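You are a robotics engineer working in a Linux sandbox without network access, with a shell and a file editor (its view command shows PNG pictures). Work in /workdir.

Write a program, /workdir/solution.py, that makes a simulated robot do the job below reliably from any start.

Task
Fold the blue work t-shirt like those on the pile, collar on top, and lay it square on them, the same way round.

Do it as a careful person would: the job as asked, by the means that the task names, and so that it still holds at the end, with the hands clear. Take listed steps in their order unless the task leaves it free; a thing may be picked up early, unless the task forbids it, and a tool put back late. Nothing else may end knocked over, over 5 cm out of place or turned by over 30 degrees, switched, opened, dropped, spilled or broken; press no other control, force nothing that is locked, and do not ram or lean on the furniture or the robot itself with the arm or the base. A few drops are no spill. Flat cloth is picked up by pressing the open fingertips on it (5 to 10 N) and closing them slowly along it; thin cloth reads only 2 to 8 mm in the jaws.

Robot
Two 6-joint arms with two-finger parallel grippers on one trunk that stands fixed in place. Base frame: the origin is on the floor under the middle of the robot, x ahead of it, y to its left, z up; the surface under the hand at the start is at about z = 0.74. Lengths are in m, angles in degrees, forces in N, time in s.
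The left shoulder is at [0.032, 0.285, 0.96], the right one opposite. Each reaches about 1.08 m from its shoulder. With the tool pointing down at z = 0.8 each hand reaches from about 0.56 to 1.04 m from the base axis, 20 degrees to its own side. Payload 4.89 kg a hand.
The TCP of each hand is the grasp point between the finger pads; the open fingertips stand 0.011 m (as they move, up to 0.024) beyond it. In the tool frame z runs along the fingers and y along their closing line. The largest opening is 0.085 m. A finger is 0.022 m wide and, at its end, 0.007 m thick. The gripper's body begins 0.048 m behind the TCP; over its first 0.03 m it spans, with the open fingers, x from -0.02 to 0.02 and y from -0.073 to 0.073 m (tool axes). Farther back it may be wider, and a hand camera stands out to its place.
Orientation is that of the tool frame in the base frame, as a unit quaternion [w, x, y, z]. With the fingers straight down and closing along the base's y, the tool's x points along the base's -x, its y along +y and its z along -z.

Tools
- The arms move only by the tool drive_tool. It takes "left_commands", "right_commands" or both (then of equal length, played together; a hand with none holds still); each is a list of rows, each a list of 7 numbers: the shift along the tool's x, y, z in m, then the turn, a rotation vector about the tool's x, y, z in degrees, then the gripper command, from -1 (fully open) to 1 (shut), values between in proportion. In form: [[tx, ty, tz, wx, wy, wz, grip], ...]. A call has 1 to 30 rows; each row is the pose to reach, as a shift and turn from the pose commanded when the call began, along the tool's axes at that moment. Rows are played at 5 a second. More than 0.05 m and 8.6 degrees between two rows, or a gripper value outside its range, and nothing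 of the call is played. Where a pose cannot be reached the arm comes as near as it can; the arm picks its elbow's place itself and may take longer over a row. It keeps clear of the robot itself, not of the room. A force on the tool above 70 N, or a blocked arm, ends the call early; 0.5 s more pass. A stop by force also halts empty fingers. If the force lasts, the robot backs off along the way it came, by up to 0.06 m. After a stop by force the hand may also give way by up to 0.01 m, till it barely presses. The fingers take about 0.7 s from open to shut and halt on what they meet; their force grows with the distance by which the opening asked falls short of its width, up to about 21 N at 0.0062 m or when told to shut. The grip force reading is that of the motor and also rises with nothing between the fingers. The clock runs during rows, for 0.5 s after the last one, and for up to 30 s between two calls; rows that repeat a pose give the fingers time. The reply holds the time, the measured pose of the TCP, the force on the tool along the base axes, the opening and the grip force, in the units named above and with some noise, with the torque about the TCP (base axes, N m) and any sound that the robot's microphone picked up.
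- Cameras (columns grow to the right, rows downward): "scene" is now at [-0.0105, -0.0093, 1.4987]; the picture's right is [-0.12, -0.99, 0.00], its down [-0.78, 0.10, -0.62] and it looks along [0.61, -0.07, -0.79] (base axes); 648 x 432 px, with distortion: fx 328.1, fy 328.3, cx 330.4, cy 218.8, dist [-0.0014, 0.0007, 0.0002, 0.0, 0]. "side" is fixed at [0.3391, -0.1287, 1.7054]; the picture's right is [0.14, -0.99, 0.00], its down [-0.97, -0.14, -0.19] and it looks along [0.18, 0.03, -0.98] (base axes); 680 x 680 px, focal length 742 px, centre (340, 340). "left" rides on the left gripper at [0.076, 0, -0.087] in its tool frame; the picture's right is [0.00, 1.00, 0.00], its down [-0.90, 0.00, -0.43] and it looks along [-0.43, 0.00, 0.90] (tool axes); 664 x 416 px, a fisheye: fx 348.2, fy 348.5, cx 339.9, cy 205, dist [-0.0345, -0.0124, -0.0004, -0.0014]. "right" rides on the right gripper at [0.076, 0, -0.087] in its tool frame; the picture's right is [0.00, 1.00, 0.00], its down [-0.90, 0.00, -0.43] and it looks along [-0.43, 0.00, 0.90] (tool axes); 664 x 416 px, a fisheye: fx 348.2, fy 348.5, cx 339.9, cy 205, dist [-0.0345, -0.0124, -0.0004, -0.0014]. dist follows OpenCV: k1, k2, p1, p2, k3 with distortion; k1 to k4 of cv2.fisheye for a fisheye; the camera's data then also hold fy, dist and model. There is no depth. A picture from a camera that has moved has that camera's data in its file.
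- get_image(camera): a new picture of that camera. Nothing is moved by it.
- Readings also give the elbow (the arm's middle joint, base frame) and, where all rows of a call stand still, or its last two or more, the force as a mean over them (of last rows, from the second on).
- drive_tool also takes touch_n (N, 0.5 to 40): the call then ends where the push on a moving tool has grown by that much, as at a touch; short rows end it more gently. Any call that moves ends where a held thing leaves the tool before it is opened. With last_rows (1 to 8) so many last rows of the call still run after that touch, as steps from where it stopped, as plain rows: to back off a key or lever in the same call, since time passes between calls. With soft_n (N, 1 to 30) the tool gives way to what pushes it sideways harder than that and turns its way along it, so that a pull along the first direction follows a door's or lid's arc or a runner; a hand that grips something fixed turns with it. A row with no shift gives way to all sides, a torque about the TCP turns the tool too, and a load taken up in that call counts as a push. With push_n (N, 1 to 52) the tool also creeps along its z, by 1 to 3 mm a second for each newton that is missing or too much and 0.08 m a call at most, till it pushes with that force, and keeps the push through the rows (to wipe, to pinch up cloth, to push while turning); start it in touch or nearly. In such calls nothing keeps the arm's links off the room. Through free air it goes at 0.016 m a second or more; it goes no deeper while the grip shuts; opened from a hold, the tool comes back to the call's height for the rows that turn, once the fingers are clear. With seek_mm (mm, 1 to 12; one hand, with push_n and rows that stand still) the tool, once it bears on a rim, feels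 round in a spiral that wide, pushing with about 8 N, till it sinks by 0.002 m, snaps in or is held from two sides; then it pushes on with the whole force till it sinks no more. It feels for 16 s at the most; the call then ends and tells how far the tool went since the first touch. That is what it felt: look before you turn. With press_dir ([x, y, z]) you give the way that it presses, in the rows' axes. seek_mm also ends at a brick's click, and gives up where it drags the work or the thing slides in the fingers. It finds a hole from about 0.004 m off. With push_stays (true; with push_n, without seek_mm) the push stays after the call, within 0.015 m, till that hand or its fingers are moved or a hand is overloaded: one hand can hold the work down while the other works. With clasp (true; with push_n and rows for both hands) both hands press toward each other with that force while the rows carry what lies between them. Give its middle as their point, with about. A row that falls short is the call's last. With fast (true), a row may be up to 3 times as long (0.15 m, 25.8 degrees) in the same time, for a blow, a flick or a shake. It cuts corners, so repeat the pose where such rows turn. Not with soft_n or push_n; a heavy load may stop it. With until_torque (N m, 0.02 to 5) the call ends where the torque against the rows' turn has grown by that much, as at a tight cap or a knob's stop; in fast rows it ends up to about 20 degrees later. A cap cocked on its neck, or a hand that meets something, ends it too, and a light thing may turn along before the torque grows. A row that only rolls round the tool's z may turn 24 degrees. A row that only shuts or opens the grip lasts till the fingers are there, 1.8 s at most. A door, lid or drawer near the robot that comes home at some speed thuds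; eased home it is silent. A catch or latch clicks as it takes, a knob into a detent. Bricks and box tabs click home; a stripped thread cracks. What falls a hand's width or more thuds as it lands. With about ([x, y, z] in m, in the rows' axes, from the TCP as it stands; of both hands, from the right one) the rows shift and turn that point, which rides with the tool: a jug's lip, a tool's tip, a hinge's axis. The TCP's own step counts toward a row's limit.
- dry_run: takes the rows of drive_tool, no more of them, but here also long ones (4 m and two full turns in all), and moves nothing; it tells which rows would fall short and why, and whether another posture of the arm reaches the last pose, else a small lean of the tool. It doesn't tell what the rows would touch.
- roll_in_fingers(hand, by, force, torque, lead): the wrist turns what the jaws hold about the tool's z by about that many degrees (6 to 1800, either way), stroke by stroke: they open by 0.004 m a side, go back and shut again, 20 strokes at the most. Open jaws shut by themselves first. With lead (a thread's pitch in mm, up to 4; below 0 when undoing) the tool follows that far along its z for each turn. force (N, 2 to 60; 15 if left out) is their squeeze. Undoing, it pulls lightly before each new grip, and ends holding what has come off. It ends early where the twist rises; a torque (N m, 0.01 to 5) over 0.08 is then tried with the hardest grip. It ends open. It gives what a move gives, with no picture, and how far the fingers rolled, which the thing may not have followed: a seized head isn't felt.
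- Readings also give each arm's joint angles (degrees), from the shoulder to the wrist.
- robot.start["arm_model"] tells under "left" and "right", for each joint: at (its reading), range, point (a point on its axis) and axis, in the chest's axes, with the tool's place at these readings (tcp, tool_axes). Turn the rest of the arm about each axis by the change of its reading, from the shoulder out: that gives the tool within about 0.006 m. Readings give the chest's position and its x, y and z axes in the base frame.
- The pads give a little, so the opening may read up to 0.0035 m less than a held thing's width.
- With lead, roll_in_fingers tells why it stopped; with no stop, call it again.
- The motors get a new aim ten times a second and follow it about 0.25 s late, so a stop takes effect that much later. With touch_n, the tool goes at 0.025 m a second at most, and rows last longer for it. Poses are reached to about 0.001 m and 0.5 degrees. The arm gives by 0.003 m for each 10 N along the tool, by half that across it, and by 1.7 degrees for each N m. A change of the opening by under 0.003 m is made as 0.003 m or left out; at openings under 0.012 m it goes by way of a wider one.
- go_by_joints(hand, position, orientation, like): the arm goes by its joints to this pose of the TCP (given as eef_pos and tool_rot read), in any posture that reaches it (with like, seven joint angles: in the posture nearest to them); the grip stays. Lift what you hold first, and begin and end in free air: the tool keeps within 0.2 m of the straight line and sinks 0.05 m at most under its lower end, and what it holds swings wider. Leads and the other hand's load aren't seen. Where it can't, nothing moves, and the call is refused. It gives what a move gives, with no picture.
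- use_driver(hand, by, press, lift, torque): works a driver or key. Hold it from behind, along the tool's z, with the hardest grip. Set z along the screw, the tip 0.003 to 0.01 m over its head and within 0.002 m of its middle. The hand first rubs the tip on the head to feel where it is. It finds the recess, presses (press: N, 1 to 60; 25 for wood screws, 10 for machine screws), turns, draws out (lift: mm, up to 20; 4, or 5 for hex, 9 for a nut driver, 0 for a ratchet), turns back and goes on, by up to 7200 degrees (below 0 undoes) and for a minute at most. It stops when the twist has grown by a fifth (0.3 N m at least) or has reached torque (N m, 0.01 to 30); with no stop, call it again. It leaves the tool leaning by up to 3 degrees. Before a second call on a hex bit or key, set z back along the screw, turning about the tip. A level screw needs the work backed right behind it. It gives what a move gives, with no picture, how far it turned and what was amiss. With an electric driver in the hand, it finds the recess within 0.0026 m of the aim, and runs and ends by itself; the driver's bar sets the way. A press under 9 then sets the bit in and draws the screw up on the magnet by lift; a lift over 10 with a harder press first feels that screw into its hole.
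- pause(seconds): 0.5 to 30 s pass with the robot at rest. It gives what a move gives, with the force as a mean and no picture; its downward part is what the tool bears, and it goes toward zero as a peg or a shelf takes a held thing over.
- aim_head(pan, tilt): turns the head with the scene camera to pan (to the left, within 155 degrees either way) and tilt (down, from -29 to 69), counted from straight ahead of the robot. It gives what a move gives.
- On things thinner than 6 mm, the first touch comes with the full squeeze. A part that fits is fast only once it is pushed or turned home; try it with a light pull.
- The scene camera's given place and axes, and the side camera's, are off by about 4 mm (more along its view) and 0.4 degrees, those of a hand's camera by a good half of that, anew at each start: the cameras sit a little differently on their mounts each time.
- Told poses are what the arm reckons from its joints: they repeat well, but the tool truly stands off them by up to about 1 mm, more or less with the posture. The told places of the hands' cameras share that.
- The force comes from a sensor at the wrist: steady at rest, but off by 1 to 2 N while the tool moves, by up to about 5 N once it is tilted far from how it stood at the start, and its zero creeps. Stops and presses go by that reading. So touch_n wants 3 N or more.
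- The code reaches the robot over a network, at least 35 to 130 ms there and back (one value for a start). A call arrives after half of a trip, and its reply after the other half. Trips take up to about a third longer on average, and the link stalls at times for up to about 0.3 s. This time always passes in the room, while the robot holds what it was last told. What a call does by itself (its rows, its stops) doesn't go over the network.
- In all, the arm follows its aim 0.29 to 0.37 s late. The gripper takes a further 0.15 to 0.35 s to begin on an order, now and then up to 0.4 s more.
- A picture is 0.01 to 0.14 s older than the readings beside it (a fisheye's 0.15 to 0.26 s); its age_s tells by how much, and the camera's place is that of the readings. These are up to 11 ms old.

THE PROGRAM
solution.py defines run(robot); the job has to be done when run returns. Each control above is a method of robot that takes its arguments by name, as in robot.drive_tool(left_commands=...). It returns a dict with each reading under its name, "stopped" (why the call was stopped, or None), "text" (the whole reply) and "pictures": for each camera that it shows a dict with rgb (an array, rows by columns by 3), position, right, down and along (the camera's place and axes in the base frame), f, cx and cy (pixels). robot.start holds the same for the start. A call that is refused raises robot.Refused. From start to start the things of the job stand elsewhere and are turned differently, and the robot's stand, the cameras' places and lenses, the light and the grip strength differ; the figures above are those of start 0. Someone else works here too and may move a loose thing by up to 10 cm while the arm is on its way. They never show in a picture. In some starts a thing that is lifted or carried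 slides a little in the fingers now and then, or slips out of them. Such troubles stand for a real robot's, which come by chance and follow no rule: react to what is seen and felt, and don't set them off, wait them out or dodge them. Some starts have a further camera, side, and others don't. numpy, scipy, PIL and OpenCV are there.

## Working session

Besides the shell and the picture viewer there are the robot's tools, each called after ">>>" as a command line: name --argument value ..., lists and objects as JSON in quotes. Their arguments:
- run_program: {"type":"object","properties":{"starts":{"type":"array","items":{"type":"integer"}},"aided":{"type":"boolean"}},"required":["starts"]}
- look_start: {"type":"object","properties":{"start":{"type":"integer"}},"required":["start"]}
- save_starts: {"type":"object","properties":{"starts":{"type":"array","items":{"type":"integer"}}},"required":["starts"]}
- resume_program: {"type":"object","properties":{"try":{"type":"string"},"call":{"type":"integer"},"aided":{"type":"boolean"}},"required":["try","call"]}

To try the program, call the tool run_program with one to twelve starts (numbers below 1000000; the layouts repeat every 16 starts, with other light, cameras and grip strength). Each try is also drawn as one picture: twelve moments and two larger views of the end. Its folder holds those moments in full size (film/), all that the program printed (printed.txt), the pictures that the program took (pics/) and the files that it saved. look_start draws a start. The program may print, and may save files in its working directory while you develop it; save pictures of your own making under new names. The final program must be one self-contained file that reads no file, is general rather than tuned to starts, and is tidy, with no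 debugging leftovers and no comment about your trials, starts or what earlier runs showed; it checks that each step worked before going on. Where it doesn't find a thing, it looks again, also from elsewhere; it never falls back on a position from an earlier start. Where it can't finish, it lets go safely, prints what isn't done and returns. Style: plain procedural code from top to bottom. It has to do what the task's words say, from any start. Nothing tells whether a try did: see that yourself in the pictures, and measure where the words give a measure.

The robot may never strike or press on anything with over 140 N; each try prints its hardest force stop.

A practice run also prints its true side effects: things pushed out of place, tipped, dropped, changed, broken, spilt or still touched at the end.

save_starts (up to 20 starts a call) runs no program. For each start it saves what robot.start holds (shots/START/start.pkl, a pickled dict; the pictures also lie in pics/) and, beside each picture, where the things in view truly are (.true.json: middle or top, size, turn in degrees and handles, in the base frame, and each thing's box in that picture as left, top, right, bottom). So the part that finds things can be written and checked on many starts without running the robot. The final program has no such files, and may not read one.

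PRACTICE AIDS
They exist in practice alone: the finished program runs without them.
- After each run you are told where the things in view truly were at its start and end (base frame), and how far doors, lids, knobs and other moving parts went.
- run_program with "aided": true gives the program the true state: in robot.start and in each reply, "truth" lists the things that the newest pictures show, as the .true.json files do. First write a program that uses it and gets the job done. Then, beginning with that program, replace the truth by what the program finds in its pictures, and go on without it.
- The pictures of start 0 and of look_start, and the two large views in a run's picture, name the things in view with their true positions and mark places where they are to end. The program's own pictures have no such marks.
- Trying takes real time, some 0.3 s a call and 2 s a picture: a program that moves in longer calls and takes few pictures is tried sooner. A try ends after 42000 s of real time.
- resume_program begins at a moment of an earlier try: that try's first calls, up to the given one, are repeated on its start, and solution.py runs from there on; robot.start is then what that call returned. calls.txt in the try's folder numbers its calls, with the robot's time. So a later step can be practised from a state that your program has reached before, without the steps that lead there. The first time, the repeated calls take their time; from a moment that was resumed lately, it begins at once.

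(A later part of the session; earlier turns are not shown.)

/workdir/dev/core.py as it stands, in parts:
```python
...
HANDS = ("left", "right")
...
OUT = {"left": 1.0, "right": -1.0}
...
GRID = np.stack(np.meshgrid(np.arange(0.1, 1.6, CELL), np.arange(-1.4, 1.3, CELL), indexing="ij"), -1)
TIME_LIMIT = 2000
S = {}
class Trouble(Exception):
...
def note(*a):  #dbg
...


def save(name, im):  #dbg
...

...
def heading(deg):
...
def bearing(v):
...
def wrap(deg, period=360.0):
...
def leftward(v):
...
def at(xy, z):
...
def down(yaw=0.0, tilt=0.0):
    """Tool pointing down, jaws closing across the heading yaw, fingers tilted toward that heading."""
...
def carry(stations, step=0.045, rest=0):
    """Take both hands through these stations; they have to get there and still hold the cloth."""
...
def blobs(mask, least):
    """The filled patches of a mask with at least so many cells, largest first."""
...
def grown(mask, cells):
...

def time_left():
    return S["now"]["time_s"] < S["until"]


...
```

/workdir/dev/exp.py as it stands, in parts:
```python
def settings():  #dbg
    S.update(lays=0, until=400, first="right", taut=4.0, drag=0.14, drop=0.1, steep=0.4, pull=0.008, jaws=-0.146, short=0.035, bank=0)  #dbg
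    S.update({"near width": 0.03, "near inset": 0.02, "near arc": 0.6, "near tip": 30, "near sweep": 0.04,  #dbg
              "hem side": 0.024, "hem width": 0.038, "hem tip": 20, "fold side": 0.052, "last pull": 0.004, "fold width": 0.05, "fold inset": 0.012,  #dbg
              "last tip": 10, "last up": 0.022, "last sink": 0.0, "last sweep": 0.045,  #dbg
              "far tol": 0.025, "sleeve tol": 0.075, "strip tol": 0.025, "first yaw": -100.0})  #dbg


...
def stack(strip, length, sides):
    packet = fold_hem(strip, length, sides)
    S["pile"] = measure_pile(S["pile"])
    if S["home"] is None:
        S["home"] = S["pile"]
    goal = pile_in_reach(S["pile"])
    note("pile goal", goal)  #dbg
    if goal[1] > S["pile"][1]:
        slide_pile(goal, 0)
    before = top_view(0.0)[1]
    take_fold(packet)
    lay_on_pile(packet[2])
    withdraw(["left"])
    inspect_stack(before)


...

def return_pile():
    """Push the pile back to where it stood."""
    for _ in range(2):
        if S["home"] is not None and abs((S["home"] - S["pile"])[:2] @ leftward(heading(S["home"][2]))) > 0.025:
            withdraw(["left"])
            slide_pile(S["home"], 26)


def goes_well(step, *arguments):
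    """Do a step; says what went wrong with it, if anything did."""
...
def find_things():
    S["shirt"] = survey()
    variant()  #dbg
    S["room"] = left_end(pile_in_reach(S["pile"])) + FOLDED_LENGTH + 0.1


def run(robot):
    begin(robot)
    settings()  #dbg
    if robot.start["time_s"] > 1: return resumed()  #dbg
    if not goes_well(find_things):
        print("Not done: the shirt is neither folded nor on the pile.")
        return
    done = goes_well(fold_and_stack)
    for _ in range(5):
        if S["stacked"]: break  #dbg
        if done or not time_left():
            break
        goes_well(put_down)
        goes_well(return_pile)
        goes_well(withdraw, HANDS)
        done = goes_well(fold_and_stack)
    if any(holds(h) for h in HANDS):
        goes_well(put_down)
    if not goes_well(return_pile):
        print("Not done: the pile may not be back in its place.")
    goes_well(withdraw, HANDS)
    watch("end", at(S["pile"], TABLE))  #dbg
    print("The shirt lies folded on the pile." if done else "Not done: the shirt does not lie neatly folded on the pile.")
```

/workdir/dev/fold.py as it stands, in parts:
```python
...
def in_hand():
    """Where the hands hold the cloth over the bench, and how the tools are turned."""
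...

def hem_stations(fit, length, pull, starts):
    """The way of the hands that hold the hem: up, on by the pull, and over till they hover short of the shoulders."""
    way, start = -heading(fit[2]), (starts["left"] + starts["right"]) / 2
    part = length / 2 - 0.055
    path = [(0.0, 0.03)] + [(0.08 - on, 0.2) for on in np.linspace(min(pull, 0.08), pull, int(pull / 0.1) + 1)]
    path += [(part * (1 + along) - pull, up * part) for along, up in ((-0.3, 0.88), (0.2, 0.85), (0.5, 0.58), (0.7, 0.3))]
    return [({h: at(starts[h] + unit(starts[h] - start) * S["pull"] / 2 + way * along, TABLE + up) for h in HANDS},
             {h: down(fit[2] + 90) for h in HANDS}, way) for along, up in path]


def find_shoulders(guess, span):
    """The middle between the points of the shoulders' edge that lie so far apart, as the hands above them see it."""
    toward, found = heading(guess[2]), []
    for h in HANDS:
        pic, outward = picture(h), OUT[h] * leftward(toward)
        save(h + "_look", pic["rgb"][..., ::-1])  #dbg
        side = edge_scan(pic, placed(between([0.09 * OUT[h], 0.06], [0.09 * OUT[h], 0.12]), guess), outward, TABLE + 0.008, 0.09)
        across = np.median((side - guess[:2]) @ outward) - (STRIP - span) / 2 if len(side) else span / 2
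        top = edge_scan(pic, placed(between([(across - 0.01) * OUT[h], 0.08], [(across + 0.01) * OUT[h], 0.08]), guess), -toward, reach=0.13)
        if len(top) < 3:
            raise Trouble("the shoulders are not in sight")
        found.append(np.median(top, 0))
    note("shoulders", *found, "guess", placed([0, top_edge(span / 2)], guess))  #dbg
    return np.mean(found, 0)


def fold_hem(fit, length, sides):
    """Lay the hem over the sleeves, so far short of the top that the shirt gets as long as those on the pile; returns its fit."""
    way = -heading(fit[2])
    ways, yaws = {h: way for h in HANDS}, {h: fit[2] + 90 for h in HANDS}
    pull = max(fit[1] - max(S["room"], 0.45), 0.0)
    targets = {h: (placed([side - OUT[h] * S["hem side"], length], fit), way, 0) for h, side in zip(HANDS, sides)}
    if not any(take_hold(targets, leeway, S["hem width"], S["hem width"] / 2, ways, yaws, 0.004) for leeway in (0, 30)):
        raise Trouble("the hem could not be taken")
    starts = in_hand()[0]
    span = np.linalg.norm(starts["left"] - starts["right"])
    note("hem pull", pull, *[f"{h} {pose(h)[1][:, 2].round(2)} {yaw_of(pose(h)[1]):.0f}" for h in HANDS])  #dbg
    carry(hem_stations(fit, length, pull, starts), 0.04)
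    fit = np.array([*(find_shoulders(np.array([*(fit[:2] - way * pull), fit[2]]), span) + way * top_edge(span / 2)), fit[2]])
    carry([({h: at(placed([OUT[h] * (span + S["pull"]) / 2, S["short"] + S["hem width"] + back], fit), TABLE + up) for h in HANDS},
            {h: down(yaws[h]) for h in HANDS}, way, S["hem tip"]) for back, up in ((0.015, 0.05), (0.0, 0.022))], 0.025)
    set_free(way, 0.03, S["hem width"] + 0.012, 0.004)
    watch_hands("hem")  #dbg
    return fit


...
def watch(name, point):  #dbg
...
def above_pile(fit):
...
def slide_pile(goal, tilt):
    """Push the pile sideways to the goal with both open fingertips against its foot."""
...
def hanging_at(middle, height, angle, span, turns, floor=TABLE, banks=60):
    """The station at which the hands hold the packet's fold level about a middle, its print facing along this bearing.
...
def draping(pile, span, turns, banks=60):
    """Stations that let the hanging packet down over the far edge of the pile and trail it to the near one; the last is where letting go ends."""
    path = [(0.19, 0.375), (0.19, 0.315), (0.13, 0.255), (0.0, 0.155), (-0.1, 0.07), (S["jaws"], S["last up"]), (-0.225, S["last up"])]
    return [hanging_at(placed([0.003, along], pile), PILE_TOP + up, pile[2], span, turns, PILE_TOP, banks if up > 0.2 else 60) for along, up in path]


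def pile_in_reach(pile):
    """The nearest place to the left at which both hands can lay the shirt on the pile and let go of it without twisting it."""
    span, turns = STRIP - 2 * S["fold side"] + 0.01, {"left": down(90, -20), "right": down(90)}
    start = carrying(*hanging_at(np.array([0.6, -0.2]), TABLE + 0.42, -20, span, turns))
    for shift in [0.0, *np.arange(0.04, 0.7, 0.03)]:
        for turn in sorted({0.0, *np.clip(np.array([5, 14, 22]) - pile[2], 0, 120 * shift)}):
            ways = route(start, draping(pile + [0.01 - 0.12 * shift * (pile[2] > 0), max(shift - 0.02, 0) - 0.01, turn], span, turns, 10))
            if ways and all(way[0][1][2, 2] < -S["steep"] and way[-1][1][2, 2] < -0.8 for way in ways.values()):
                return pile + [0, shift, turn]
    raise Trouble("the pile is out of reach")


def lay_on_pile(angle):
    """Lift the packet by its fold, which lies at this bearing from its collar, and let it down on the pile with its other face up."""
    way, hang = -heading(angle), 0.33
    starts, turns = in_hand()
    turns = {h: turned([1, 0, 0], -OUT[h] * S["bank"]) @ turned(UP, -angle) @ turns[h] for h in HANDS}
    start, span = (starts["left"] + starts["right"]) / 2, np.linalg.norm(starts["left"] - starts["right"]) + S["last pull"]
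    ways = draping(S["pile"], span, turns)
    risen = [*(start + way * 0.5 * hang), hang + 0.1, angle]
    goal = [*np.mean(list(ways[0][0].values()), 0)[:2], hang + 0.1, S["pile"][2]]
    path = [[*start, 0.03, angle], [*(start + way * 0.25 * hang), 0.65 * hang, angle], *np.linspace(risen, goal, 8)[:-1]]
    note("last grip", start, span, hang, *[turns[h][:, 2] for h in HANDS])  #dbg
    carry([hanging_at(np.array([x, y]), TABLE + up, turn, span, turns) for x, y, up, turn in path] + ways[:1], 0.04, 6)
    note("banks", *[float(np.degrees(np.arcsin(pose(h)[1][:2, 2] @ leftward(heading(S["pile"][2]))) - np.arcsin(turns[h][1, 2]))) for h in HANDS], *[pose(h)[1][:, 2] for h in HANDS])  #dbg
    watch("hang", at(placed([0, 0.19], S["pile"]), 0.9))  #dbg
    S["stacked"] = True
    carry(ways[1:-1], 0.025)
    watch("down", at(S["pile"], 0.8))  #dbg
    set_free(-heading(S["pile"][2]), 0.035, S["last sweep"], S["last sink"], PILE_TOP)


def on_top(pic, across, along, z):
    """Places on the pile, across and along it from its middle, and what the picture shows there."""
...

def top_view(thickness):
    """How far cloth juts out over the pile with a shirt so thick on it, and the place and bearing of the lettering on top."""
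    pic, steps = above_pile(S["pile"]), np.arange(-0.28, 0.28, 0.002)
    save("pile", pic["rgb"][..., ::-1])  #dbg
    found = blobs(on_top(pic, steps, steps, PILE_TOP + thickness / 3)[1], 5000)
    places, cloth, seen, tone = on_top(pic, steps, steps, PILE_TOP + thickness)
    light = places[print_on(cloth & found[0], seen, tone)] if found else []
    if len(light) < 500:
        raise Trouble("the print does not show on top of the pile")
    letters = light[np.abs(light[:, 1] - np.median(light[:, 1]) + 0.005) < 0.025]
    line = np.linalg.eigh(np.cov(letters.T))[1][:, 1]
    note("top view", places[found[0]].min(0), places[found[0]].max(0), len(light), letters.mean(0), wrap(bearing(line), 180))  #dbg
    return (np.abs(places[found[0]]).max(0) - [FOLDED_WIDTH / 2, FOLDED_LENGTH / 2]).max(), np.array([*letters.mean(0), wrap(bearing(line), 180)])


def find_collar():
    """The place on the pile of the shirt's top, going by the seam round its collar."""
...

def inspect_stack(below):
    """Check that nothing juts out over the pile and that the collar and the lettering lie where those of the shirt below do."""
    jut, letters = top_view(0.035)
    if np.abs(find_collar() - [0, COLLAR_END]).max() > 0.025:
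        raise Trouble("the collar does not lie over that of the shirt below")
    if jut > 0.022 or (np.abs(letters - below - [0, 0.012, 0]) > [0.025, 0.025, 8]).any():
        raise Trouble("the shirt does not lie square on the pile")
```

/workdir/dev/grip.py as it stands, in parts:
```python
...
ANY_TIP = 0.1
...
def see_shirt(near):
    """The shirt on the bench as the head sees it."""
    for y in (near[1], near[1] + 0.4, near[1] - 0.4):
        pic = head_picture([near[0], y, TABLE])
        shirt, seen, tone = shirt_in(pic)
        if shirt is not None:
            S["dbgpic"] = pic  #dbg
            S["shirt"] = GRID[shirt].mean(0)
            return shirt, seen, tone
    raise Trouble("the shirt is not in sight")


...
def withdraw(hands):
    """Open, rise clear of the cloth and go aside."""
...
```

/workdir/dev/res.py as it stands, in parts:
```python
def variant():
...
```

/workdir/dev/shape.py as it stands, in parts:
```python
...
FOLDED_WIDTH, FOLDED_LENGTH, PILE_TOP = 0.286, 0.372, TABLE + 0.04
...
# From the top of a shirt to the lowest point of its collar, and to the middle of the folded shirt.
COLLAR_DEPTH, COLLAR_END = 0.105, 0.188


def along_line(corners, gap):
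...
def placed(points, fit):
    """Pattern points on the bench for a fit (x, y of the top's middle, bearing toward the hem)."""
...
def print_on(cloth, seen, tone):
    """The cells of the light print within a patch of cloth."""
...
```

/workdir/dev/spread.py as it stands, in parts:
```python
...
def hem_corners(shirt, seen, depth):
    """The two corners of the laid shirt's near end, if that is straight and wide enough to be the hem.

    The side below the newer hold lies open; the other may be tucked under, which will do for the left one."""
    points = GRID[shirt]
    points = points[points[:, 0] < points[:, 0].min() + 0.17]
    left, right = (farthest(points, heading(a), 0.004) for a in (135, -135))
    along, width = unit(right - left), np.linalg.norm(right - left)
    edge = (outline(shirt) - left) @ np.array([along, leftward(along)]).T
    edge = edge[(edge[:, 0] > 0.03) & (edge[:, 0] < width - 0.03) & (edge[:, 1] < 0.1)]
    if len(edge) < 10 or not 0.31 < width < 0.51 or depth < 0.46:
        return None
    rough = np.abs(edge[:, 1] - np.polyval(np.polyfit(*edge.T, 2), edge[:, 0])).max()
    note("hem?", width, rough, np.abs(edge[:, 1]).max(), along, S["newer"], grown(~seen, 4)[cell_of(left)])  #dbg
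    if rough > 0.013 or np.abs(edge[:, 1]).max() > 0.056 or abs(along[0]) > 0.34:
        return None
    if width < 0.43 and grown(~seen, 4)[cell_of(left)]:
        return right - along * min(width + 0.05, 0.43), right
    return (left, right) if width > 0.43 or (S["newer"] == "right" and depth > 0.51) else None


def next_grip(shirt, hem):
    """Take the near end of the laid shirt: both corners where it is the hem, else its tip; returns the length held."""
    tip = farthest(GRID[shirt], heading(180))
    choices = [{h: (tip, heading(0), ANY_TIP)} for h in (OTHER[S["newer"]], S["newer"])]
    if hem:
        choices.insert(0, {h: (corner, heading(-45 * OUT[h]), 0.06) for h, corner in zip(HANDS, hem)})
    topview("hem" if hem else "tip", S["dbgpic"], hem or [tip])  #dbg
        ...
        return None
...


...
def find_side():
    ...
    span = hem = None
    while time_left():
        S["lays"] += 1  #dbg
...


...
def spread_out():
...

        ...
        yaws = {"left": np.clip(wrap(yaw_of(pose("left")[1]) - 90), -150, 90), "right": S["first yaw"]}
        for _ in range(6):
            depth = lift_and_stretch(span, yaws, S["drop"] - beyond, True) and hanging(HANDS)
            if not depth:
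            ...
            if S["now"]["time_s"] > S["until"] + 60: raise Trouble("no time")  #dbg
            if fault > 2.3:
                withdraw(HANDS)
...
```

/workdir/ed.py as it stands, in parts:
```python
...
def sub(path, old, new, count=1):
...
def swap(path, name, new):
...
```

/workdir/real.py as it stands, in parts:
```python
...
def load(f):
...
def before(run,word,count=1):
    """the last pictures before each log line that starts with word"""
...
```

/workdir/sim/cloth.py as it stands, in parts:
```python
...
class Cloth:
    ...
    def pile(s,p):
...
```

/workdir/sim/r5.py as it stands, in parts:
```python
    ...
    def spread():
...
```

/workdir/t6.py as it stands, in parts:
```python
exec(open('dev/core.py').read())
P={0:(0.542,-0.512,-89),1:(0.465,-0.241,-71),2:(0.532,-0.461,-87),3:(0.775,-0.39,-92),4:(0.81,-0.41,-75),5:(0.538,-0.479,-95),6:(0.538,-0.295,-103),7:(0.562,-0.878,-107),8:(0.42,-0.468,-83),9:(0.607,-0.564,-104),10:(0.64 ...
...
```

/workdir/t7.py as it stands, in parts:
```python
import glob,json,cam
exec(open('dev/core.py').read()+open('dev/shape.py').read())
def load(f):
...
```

View /workdir/v/m0.png

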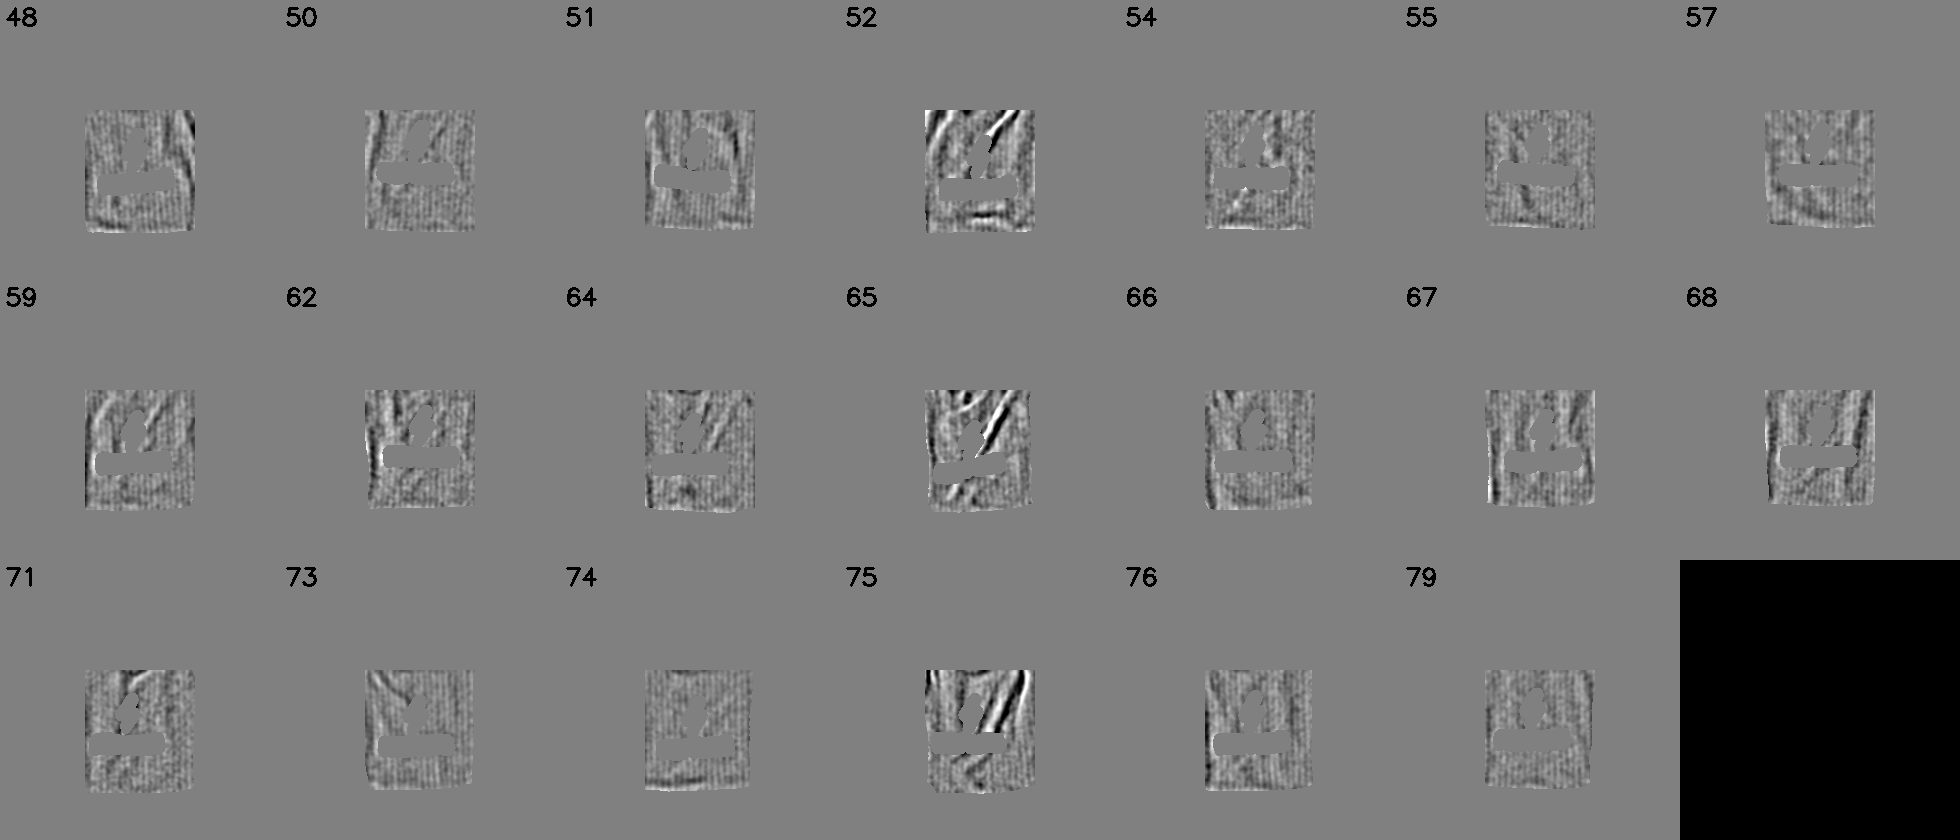

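```bash
cd /workdir && export OMP_NUM_THREADS=1 OPENBLAS_NUM_THREADS=1 && PYTHONPATH=. python3 - <<'E'
from ed import sub, swap
# opening up
sub('dev/spread.py','min(width + 0.05, 0.43)','min(width + 0.09, 0.44)')
sub('dev/spread.py','heading(-45 * OUT[h]), 0.06) for h, corner in zip(HANDS, hem)}','heading(-45 * OUT[h]), radius) for h, corner, radius in zip(HANDS, hem, (ANY_TIP, 0.06))}')
sub('dev/spread.py','        for _ in range(6):\n','        for worst in (2.3, 1.6, 1.5, 1.5, 1.5, 1.5):\n')
sub('dev/spread.py','if fault > 2.3:','if fault > worst:')
sub('dev/grip.py','''    raise Trouble("the shirt is not in sight")''','''    S["stacked"] = True
    raise Trouble("the shirt is not in sight")''')
# hem
sub('dev/fold.py','''             {h: down(fit[2] + 90) for h in HANDS}, way) for along, up in path]''','''             turns, way) for along, up in path]''')
sub('dev/fold.py','def hem_stations(fit, length, pull, starts):','def hem_stations(fit, length, pull, starts, turns):')
sub('dev/fold.py','carry(hem_stations(fit, length, pull, starts), 0.04)','carry(hem_stations(fit, length, pull, starts, turns), 0.04)')
sub('dev/fold.py','''    starts = in_hand()[0]
''','''    starts, turns = in_hand()[0], {"left": down(yaws["left"]), "right": down(yaws["right"], 15)}
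''')
sub('dev/fold.py','{h: down(yaws[h]) for h in HANDS}, way, S["hem tip"]','turns, way, S["hem tip"]')
sub('dev/fold.py','S["hem width"] / 2, ways, yaws, 0.004)','S["hem width"] / 2, ways, yaws, 0.0032)')
sub('dev/fold.py','''        if len(top) < 3:
            raise Trouble("the shoulders are not in sight")
        found.append(np.median(top, 0))
''','''        if len(top) > 2:
            found.append(np.median(top, 0) - outward * span / 2)
    if not found:
        raise Trouble("the shoulders are not in sight")
''')
# pile
sub('dev/fold.py','''    return [hanging_at(placed([0.003, along], pile), PILE_TOP + up, pile[2], span''','''    pile = pile - [0, 0, 1.5]
    return [hanging_at(placed([-0.002, along], pile), PILE_TOP + up, pile[2], span''')
sub('dev/fold.py','''    watch("hang", at(placed([0, 0.19], S["pile"]), 0.9))  #dbg
''','')
sub('dev/fold.py','''    watch("down", at(S["pile"], 0.8))  #dbg
''','')
sub('dev/fold.py','{"left": down(90, -20), "right": down(90)}','{"left": down(90, -18), "right": down(90, 8)}')
swap('dev/fold.py','top_view','''def creases(light, plain):
    """How strongly ridges of about a finger's width shade the plain part of the cloth."""
    weight = np.float32(plain)
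    fine, coarse = (cv2.GaussianBlur(light * weight, (0, 0), s) / (cv2.GaussianBlur(weight, (0, 0), s) + 1e-6) for s in (1.2, 4))
    return float((fine - coarse)[plain].std())


def top_view(thickness):
    """The outline, the lettering and the creases of the pile with a shirt so thick on it, in the pile's axes."""
    pic, steps = above_pile(S["pile"]), np.arange(-0.28, 0.28, 0.002)
    save("pile", pic["rgb"][..., ::-1])  #dbg
    found = blobs(on_top(pic, steps, steps, PILE_TOP + thickness / 3)[1], 5000)
    places, cloth, seen, tone = on_top(pic, steps, steps, PILE_TOP + thickness)
    printed = print_on(cloth & found[0], seen, tone) if found else ~cloth & cloth
    if printed.sum() < 500:
        raise Trouble("the print does not show on top of the pile")
    light, patch = places[printed], found[0]
    letters = light[np.abs(light[:, 1] - np.median(light[:, 1]) + 0.005) < 0.025]
    line = np.linalg.eigh(np.cov(letters.T))[1][:, 1]
    sides = np.array([[-steps[row].min(), steps[row].max()] for row in patch.T if row.sum() > 0.7 * patch.sum(0).max()])
    chest = patch & (np.abs(places[..., 0]) < 0.11) & (places[..., 1] < 0.06)
    view = {"low": places[patch].min(0), "high": places[patch].max(0), "bulge": (sides.max(0) - np.median(sides, 0)).max(),
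            "letters": np.array([*letters.mean(0), wrap(bearing(line), 180)]),
            "creases": creases(tone[..., 0], chest & ~grown(~cloth, 10) & ~grown(printed, 5))}
    note("top view", *view.values())  #dbg
    return view
''')
swap('dev/fold.py','inspect_stack','''def inspect_stack(below):
    """Check the stacked shirt against the one below it; the more time there is to do better, the stricter."""
    top, collar = top_view(0.035), find_collar()
    beyond = np.maximum(top["high"] + [0, 0.008], -top["low"]) - [FOLDED_WIDTH / 2 - 0.003, FOLDED_LENGTH / 2]
    faults = {"the shirt juts out over the pile": beyond.max() / NEAT,
              "the shirt is too wide": (top["high"][0] - top["low"][0] - FOLDED_WIDTH + 0.006) / NEAT,
              "some cloth sticks out": top["bulge"] / 0.02,
              "the collar does not lie over that of the shirt below": np.abs(collar - [0.005, COLLAR_END]).max() / NEAT,
              "the shirt does not lie square on the pile": (np.abs(top["letters"] - below["letters"]) / [0.028, 0.028, 7]).max(),
              "the shirt is creased": top["creases"] / np.hypot(below["creases"], 0.026)}
    worst = max(faults, key=faults.get)
    note("verdict", np.array(list(faults.values())), worst)  #dbg
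    if S["now"]["time_s"] < 400: raise Trouble("once more")  #dbg
    if faults[worst] > min(0.75 + 0.4 * S["now"]["time_s"] / TIME_LIMIT, 1):
        raise Trouble(worst)
''')
sub('dev/shape.py','COLLAR_DEPTH, COLLAR_END = 0.105, 0.188\n','COLLAR_DEPTH, COLLAR_END = 0.105, 0.188\nNEAT = 0.025\n')
sub('dev/core.py','TIME_LIMIT = 2000','TIME_LIMIT = 1700')
swap('dev/core.py','time_left','''def time_left():
    return S["until"] - S["now"]["time_s"]
''')
sub('dev/spread.py','while time_left():','while time_left() > 0:')
sub('dev/exp.py','until=400','until=720')
sub('dev/exp.py','jaws=-0.146, short=0.035, bank=0','jaws=-0.138, short=0.035, bank=8')
sub('dev/exp.py','"fold side": 0.052','"fold side": 0.036')
sub('dev/exp.py','    variant()  #dbg\n','')
sub('dev/exp.py','''    goal = pile_in_reach(S["pile"])
''','''    goal = pile_in_reach(S["home"])
''')
sub('dev/exp.py','if goal[1] > S["pile"][1]:','if goal[1] > S["pile"][1] + 0.015:')
swap('dev/exp.py','return_pile','''def return_pile(leeway):
    """Push the pile back to where it stood, if it is farther off than this."""
    for _ in range(2):
        if S["home"] is not None and abs((S["home"] - S["pile"])[:2] @ leftward(heading(S["home"][2]))) > leeway:
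            withdraw(["left"])
            slide_pile(S["home"], 26)
''')
sub('dev/exp.py','''        if S["stacked"]: break  #dbg
        if done or not time_left():
''','''        if done or time_left() < 250:
''')
sub('dev/exp.py','        goes_well(return_pile)\n','        goes_well(return_pile, 0.09)\n')
sub('dev/exp.py','if not goes_well(return_pile):','if not goes_well(return_pile, 0.025):')
swap('dev/res.py','variant','')
E
python3 build.py core shape survey grip spread fold exp res; cat > t41.py <<'E'
from real import *
import solution as M
for r in sorted(glob.glob(f'runs/{sys.argv[1]}_start*')):
    r=r[5:]; b=before(r,'top view'); c=before(r,'collar')
    if len(b)<2: continue
    M.travel=lambda *a:None; real=M.picture; M.above_pile=lambda f:load(b[-2][1][0])[0]
    below=top_view(0.0); M.above_pile=lambda f:load(b[-1][1][0])[0]; M.find_collar=lambda:np.array(eval(c[-1][0][7:c[-1][0].index(']')+1]))
    M.note=lambda *a:a[0]=='verdict' and print(r,round(below['creases'],3),a[1].round(2),a[2])
    try: inspect_stack(below)
    except Trouble: pass
E
python3 t41.py 034
```

```text
unused: []Traceback (most recent call last):
  File "/workdir/t41.py", line 7, in <module>
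    below=top_view(0.0); M.above_pile=lambda f:load(b[-1][1][0])[0]; M.find_collar=lambda:np.array(eval(c[-1][0][7:c[-1][0].index(']')+1]))
  File "/workdir/solution.py", line 1387, in top_view
    pic, steps = above_pile(S["pile"]), np.arange(-0.28, 0.28, 0.002)
                            ~^^^^^^^^
KeyError: 'pile'
```

```bash
cd /workdir && export OMP_NUM_THREADS=1 OPENBLAS_NUM_THREADS=1 && sed -i '2a S["pile"]=None' t41.py && python3 t41.py 034; cat sim/bot.py | sed -n 1,153p | cut -c1-260
```

```text
034_start64 0.013 [0.72 1.12 0.7  0.64 0.59 0.55] the shirt is too wide
034_start65 0.012 [ 0.72 -0.4   0.35  1.4   1.65  1.06] the shirt does not lie square on the pile
034_start66 0.013 [0.48 0.56 0.5  0.48 0.38 0.54] the shirt is too wide
034_start67 0.012 [0.4  0.56 0.7  0.2  0.46 0.64] some cloth sticks out
034_start68 0.013 [0.4  0.56 0.6  0.48 0.3  0.67] the shirt is creased
034_start71 0.012 [0.8  0.8  0.6  0.6  0.77 0.52] the shirt juts out over the pile
034_start73 0.011 [0.96 0.96 1.1  0.72 0.4  0.44] some cloth sticks out
034_start74 0.011 [0.64 0.32 0.4  0.8  0.56 0.44] the collar does not lie over that of the shirt below
034_start75 0.012 [0.8  0.96 0.6  0.68 0.77 1.03] the shirt is creased
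034_start76 0.012 [1.04 0.88 1.1  0.76 0.4  0.59] some cloth sticks out
034_start79 0.011 [0.48 0.48 0.6  0.36 0.45 0.41] some cloth sticks out
"""Stand-in robot with my own cloth; runs solution.py closed loop."""
import pickle, sys, os, copy, time, json, glob, inspect, numpy as np, cv2
sys.path.insert(0,'/workdir/sim')
from scipy.spatial.transform import Rotation, Slerp
from rig import *
PILES={0:(0.542,-0.512,-89),1:(0.465,-0.241,-71),2:(0.532,-0.461,-87),3:(0.775,-0.39,-92),4:(0.81,-0.41,-75),5:(0.538,-0.479,-95),6:(0.538,-0.295,-103),7:(0.562,-0.878,-107),8:(0.42,-0.468,-83),9:(0.607,-0.564,-104),10:(0.64,-0.262,-100),11:(0.626,-0.464,-73),
HEAPS=[(0.54,-0.075),(0.53,0.131),(0.553,0.116),(0.806,0.199),(0.699,0.151),(0.486,0.077),(0.563,0.177),(0.563,-0.425),(0.531,0.072),(0.567,-0.054),(0.629,0.141),(0.591,0.018),(0.705,0.064),(0.548,-0.001),(0.704,-0.127),(0.524,0.122)]
BENCH=[(.26,.74),(.20,.93),(.25,.84),(.55,.94),(.50,.89),(.21,.78),(.26,.8),(.31,.40),(.21,.80),(.36,.74),(.30,.94),(.31,.83),(.40,.79),(.25,.80),(.40,.69),(.25,.8)]
class Refused(Exception): pass
def load(path='/workdir/solution.py'):
    G={}; exec(compile(open(path).read(),'<solution>','exec'),G); return G
def params(seed):
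    g=np.random.default_rng(seed+1000); lu=lambda a,b:float(np.exp(g.uniform(np.log(a),np.log(b))))
    return dict(stretch=lu(120,400),shear=lu(40,150),bend=lu(4e-6,2e-5),mu=g.uniform(0.5,0.9),mu_self=g.uniform(0.4,0.9),drag=g.uniform(1.5,3.5))
def heap(seed):
    f=f'/tmp/heap{seed}.npy'
    if not os.path.exists(f):
        g=np.random.default_rng(seed); r=Rig(bend=2e-5,mu_self=0.9); c=r.c; c.flat([0,0,g.uniform(0,360)],g.random()<0.5)
        r.pinch({'left':(c.point((g.uniform(-.2,.2),g.uniform(0.1,0.6))),0)}); r.go(left=[0,0,1.5],speed=0.5); r.wait(1)
        r.go(left=[*g.uniform(-.06,.06,2),0.82],speed=0.5); r.release(wait=2); np.save(f,c.X-[*(c.X.min(0)+c.X.max(0))[:2]/2,0])
    return np.load(f)
class Bot:
    Refused=Refused
    def __init__(s,G,seed,**par):
        s.G=G; s.seed=seed; k=s.k=seed%16; s.rng=np.random.default_rng(seed); s.par={**params(seed),**par}; s.c=c=Cloth(**s.par)
        s.start=pickle.load(open(f'/workdir/shots/{k}/start.pkl','rb')); s.pile=np.array(PILES[k])+[0,0,90]; s.home=s.pile.copy(); c.pile(s.pile)
        s.bench={'front':BENCH[k][0],'back':BENCH[k][0]+0.79,'left':BENCH[k][1],'right':s.pile[1]-0.47}; c.e['PAR'][8:10]=BENCH[k]
        c.X[:]=heap(seed)+[*HEAPS[k],0]; c.advance(200)
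        s.t=0; s.P={}; s.w={h:0.085 for h in H}; s.grips={}; s.w0={}; s.F={h:np.zeros(3) for h in H}; s.calls=0; s.film=[]; s.warn=[]
        for h in H:
            w,x,y,z=s.start[h+'_tool_rot']; s.P[h]=(np.array(s.start[h+'_eef_pos']),Rotation.from_quat([x,y,z,w]).as_matrix())
        s.aim=dict(s.P); s.want=dict(s.w); s.slip=0
        s.cams=copy.deepcopy(s.start['pictures']); s.gaze=s.start['head pan, tilt']; s.err={n:(s.rng.normal(0,0.002,3)*q,Rotation.from_rotvec(s.rng.normal(0,0.25,3)*q,degrees=True).as_matrix()) for n,q in(('scene',1),('side',1),('left',.55),('right',.55))}
        s.restart()
    def restart(s): s.start={**s.start,**s.reply({n:s.get_image(n)['pictures'][n] for n in('scene','left','right')})}
    def truth(s):
        p=lambda *uv:s.c.point(uv).round(3).tolist()
        return [{'name':'blue','centre':[*HEAPS[s.k],0.78],'own_corners':[p(-.237,.674),p(.237,.674),p(-.365,.157),p(.365,.157)],'neck':p(0,.025),'top_z':round(float(s.c.X[:,2].max()),3)},{'name':'folded','centre':s.pile[:2].tolist(),'yaw':s.pile[2]-90}]
    def reply(s,pics={},stopped=None):
        r={'stopped':stopped,'time_s':s.t,'text':'','pictures':pics,'truth':s.truth() if pics else []}
        for h,(p,R) in s.P.items():
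            x,y,z,w=Rotation.from_matrix(R).as_quat()
            r.update({h+'_eef_pos':p.copy(),h+'_tool_rot':[w,x,y,z],h+'_grip_width':round(max(s.w[h],0.004 if s.grips.get(h) else 0),4),h+'_wrist_force':s.F[h].round(1).tolist()})
        return r
    def tip(s,h): p,R=s.P[h]; return p+R[:,2]*s.G['fingertip'](s.w[h])
    def floor(s,xy):
        a=np.radians(s.pile[2]); d=xy[:2]-s.pile[:2]
        return 0.779 if abs(d@[np.cos(a),np.sin(a)])<0.186 and abs(d@[-np.sin(a),np.cos(a)])<0.143 else T
    def sync(s): s.c.set_pins([(k,w) for h in s.grips for k,w,*_ in s.grips[h]])
    def tick(s):
        for h in H:
            (p,R),(pa,Ra)=s.P[h],s.aim[h]; q=0.33; old=s.tip(h)
            if np.abs(pa-p).max()+np.abs(Ra-R).max()>1e-6:
                s.P[h]=(p+(pa-p)*q,R@Rotation.from_rotvec(Rotation.from_matrix(R.T@Ra).as_rotvec()*q).as_matrix())
            dw=np.clip(s.want[h]-s.w[h],-0.004,0.004); tip=s.tip(h); R=s.P[h][1]; fl=s.floor(tip); low=tip[2]-0.011*abs(R[2,0])-fl
            if dw<-1e-4 and h not in s.grips and low<0.005 and s.want[h]<s.w[h]-0.003:
                yaw=s.G['yaw_of'](R); a=np.radians(yaw); Y=R.T@np.array([[np.cos(a),-np.sin(a),0],[np.sin(a),np.cos(a),0],[0,0,1]]); base=np.array([*tip[:2],fl])
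                s.grips[h]=[(k,w,Y@l[0]+R.T@(base-tip),Y@l[1]+R.T@(base-tip)) for k,w,l in grab(s.c,base,yaw,s.w[h])]; s.w0[h]=s.w[h]; s.sync()
            if h in s.grips and dw>1e-4 and s.w[h]>0.008 and (low>0.003 or s.w[h]>=s.w0[h]-0.002 or s.want[h]-s.w[h]<0.0045): del s.grips[h]; s.sync()
            if s.grips.get(h) and tip[2]>T+0.1 and s.rng.random()<s.slip*0.04: s.grips[h]=[]; s.sync(); s.warn.append(f'slip {h} {s.t:.0f}')
            s.w[h]+=dw; tip=s.tip(h)
            if tip[2]<0.765:
                a=np.radians(s.pile[2]); ax,ay=np.array([np.cos(a),np.sin(a)]),np.array([-np.sin(a),np.cos(a)])
                f=np.array([tip[:2]+R[:2,1]*g*(s.w[h]/2+0.004) for g in(-1,1)])-s.pile[:2]; u,v=f@ax,f@ay; pen=0.154-np.abs(v)
                if (np.abs(u)<0.186).all() and pen.max()>0:
                    if pen.max()>0.03: s.warn.append(f'{h} hit the pile {s.t:.0f}')
                    else:
                        sg=-np.sign(v[0]); shift=ay*sg*pen.max(); turn=np.degrees((pen[1]-pen[0])*sg/(u[1]-u[0]+1e-9))*(abs(u[1]-u[0])>0.05)*0.3*(pen.min()>-0.01)
                        on=s.c.X[:,2]>0.777; on&=np.linalg.norm(s.c.X[:,:2]-s.pile[:2],axis=1)<0.28
                        if on.mean()>0.8: b=np.radians(turn); s.c.X[:,:2]=(s.c.X[:,:2]-s.pile[:2])@np.array([[np.cos(b),np.sin(b)],[-np.sin(b),np.cos(b)]])+s.pile[:2]+shift
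                        s.pile=s.pile+[*shift,turn]; s.c.pile(s.pile)
        goal=[]
        for h in s.grips:
            q=np.clip(1-s.w[h]/s.w0[h],0,1); tip=s.tip(h); goal+=[tip+s.P[h][1]@(a+(b-a)*q) for _,_,a,b in s.grips[h]]
        goal=np.array(goal).reshape(-1,3)
        if len(goal): goal[:,2]=np.maximum(goal[:,2],[s.floor(g)+0.0013 for g in goal])
        f=s.c.advance(10,goal); i=0; s.F={h:np.zeros(3) for h in H}
        for h in s.grips: s.F[h]=f[i:i+len(s.grips[h])].sum(0).astype(float); i+=len(s.grips[h])
        s.t+=0.04
    def idle(s,t):
        for _ in range(int(round(t/0.04))): s.tick()
    def drive_tool(s,left_commands=None,right_commands=None,fast=False,touch_n=None,**k):
        cm={h:c for h,c in (('left',left_commands),('right',right_commands)) if c}; G=s.G
        assert len({len(c) for c in cm.values()})==1
        n=len(next(iter(cm.values()))); assert 1<=n<=30
        P0=dict(s.aim); lim=3 if fast else 1; F0=dict(s.F); why=None; s.idle(0.12)
        for i in range(n):
            legs={}; dur=0.2
            for h,c in cm.items():
                p0,R0=P0[h]; p=p0+R0@np.array(c[i][:3]); R=R0@Rotation.from_rotvec(c[i][3:6],degrees=True).as_matrix()
                spin=Rotation.from_matrix(s.aim[h][1].T@R).as_rotvec(); d=np.linalg.norm(p-s.aim[h][0]); a=np.degrees(np.linalg.norm(spin))
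                if d>0.05*lim+1e-3 or a>8.6*lim+0.2: raise Refused(f'row {i} {h} {d:.3f} {a:.1f}')
                legs[h]=(*s.aim[h],p,spin); s.want[h]=(1-c[i][6])/2*0.085; po=G['posture'](h,p,R)
                if touch_n: dur=max(dur,d/0.025)
                if d<0.012 and abs(s.want[h]-s.w[h])>0.004: dur=max(dur,0.2+abs(s.want[h]-s.w[h])/0.1)
                if po['span']>0.817 or po['span']<0.15 or abs(po['roll'])>178: s.warn.append(f"reach {h} {p.round(3)} {po['span']:.3f} {po['roll']:.0f} {s.where()}")
            m=int(round(dur/0.04))
            for q in np.arange(1,m+1)/m:
                for h,(p0,R0,p,spin) in legs.items(): s.aim[h]=(p0+(p-p0)*q,R0@Rotation.from_rotvec(spin*q).as_matrix())
                s.tick()
                if touch_n and any(-(s.F[h]-F0[h])@G['unit'](l[2]-l[0])>touch_n*0.7 for h,l in legs.items()): why='touch'; break
            cl=G['gap'](*(G['beads'](G['limbs'](h,*s.aim[h],s.w[h])) for h in H))
            if cl<0.003: s.warn.append(f'clearance {cl:.3f} {s.aim["left"][0].round(2)} {s.aim["right"][0].round(2)} {s.where()}')
            if why: break
        s.idle(0.6); s.calls+=1
        for h in H: s.P[h]=s.aim[h]
        return s.reply(stopped=why)
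    def where(s): return '>'.join(f.function for f in inspect.stack(0)[::-1] if f.filename=='<solution>')
    def aim_head(s,pan,tilt): s.gaze=(pan,tilt); s.idle(1.2); return s.reply()
    def pause(s,seconds): s.idle(seconds); return s.reply()
    def get_image(s,camera):
        G=s.G; told=dict(s.cams[camera])
        if camera=='scene':
            pan,tilt=np.radians(s.gaze); al=np.array([np.cos(pan)*np.cos(tilt),np.sin(pan)*np.cos(tilt),-np.sin(tilt)]); ri=np.array([np.sin(pan),-np.cos(pan),0])
            told.update(along=al,right=ri,down=np.cross(al,ri))
        elif camera in s.P:
            p,R=s.P[camera]; told.update(position=p+R@[0.076,0,-0.087],right=R@[0,1,0],down=R@[-0.903,0,-0.43],along=R@[-0.43,0,0.903])
        c=dict(told); dp,dR=s.err[camera]; c['position']=np.array(c['position'])+dp
        for a in('right','down','along'): c[a]=dR@c[a]
        Hh,W=c['rgb'].shape[:2]
        if ('rays',camera) not in s.cams: s.cams['rays',camera]=G['rays']({**c,'right':[1,0,0],'down':[0,1,0],'along':[0,0,1]},*np.meshgrid(np.arange(W,dtype=float),np.arange(Hh,dtype=float))).astype('f4')
        d=s.cams['rays',camera]@np.array([c['right'],c['down'],c['along']],'f4'); o=c['position']; dz=np.minimum(d[...,2],-1e-3)
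        hit=lambda z:(o[0]+(z-o[2])/dz*d[...,0],o[1]+(z-o[2])/dz*d[...,1])
        im=np.zeros((Hh,W,3),'u1'); im[:]=(90,90,85); x,y=hit(T); b=s.bench; on=(x>b['front'])&(x<b['back'])&(y<b['left'])&(y>b['right'])
        im[on]=(150,145,115); zb=np.where(on,dz/(T-0.002-o[2]),0).astype('f4'); a=np.radians(s.pile[2])
        for z in (0.745,0.76,0.775):
            x,y=hit(z); x=x-s.pile[0]; y=y-s.pile[1]; u,v=x*np.cos(a)+y*np.sin(a),y*np.cos(a)-x*np.sin(a)
            m=(u>-0.186)&(np.abs(v)<0.143); m[m]=u[m]<0.186-np.interp(np.abs(v[m]),*PATTERN[:6].T)
            im[m]=TEX[((0.186-u[m])*1000).astype(int),(350-v[m]*1000).astype(int)] if z>0.77 else BLUE; zb[m]=dz[m]/(z-o[2])
        u,v,_=G['project'](c,s.c.X); rel=s.c.X-o; s.c.draw(im,u,v,np.where(rel@c['along']>0.25*np.linalg.norm(rel,axis=1),1/np.linalg.norm(rel,axis=1),0),zb)
        told['rgb']=im; s.idle(0.2)
        return s.reply({camera:told})
    def snap(s,label,centre=None,size=1.0,px=330,kind='top'):
        s.film.append((s.c.view((s.c.X.min(0)+s.c.X.max(0))[:2 if kind=='top' else 3]/2 if centre is None else np.array(centre),size,px,kind),f'{s.seed} {label} {s.t:.0f}'))
def hook(G,name,before=None,after=None):
    f=G[name]
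    def g(*a,**k):
        if before: before(*a)
        r=f(*a,**k)
        if after: after(r,*a)
        return r
    G[name]=g
def batch(fn,seeds,cols=6,path='/workdir/v/m0.png'):
    import multiprocessing as mp
    cv2.setNumThreads(1)
    with mp.get_context('fork').Pool(2) as pool: out=pool.map(fn,seeds,1)
    ims=[];lab=[]
    for film,text in out:
        print(text); film=film[:cols] if cols>0 else film
        if cols>0 and film: film=film+[(film[0][0]*0,'')]*(cols-len(film))
        ims+=[f[0] for f in film]; lab+=[f[1] for f in film]
    if ims: sheet(ims,abs(cols),path,lab)
    return out
```

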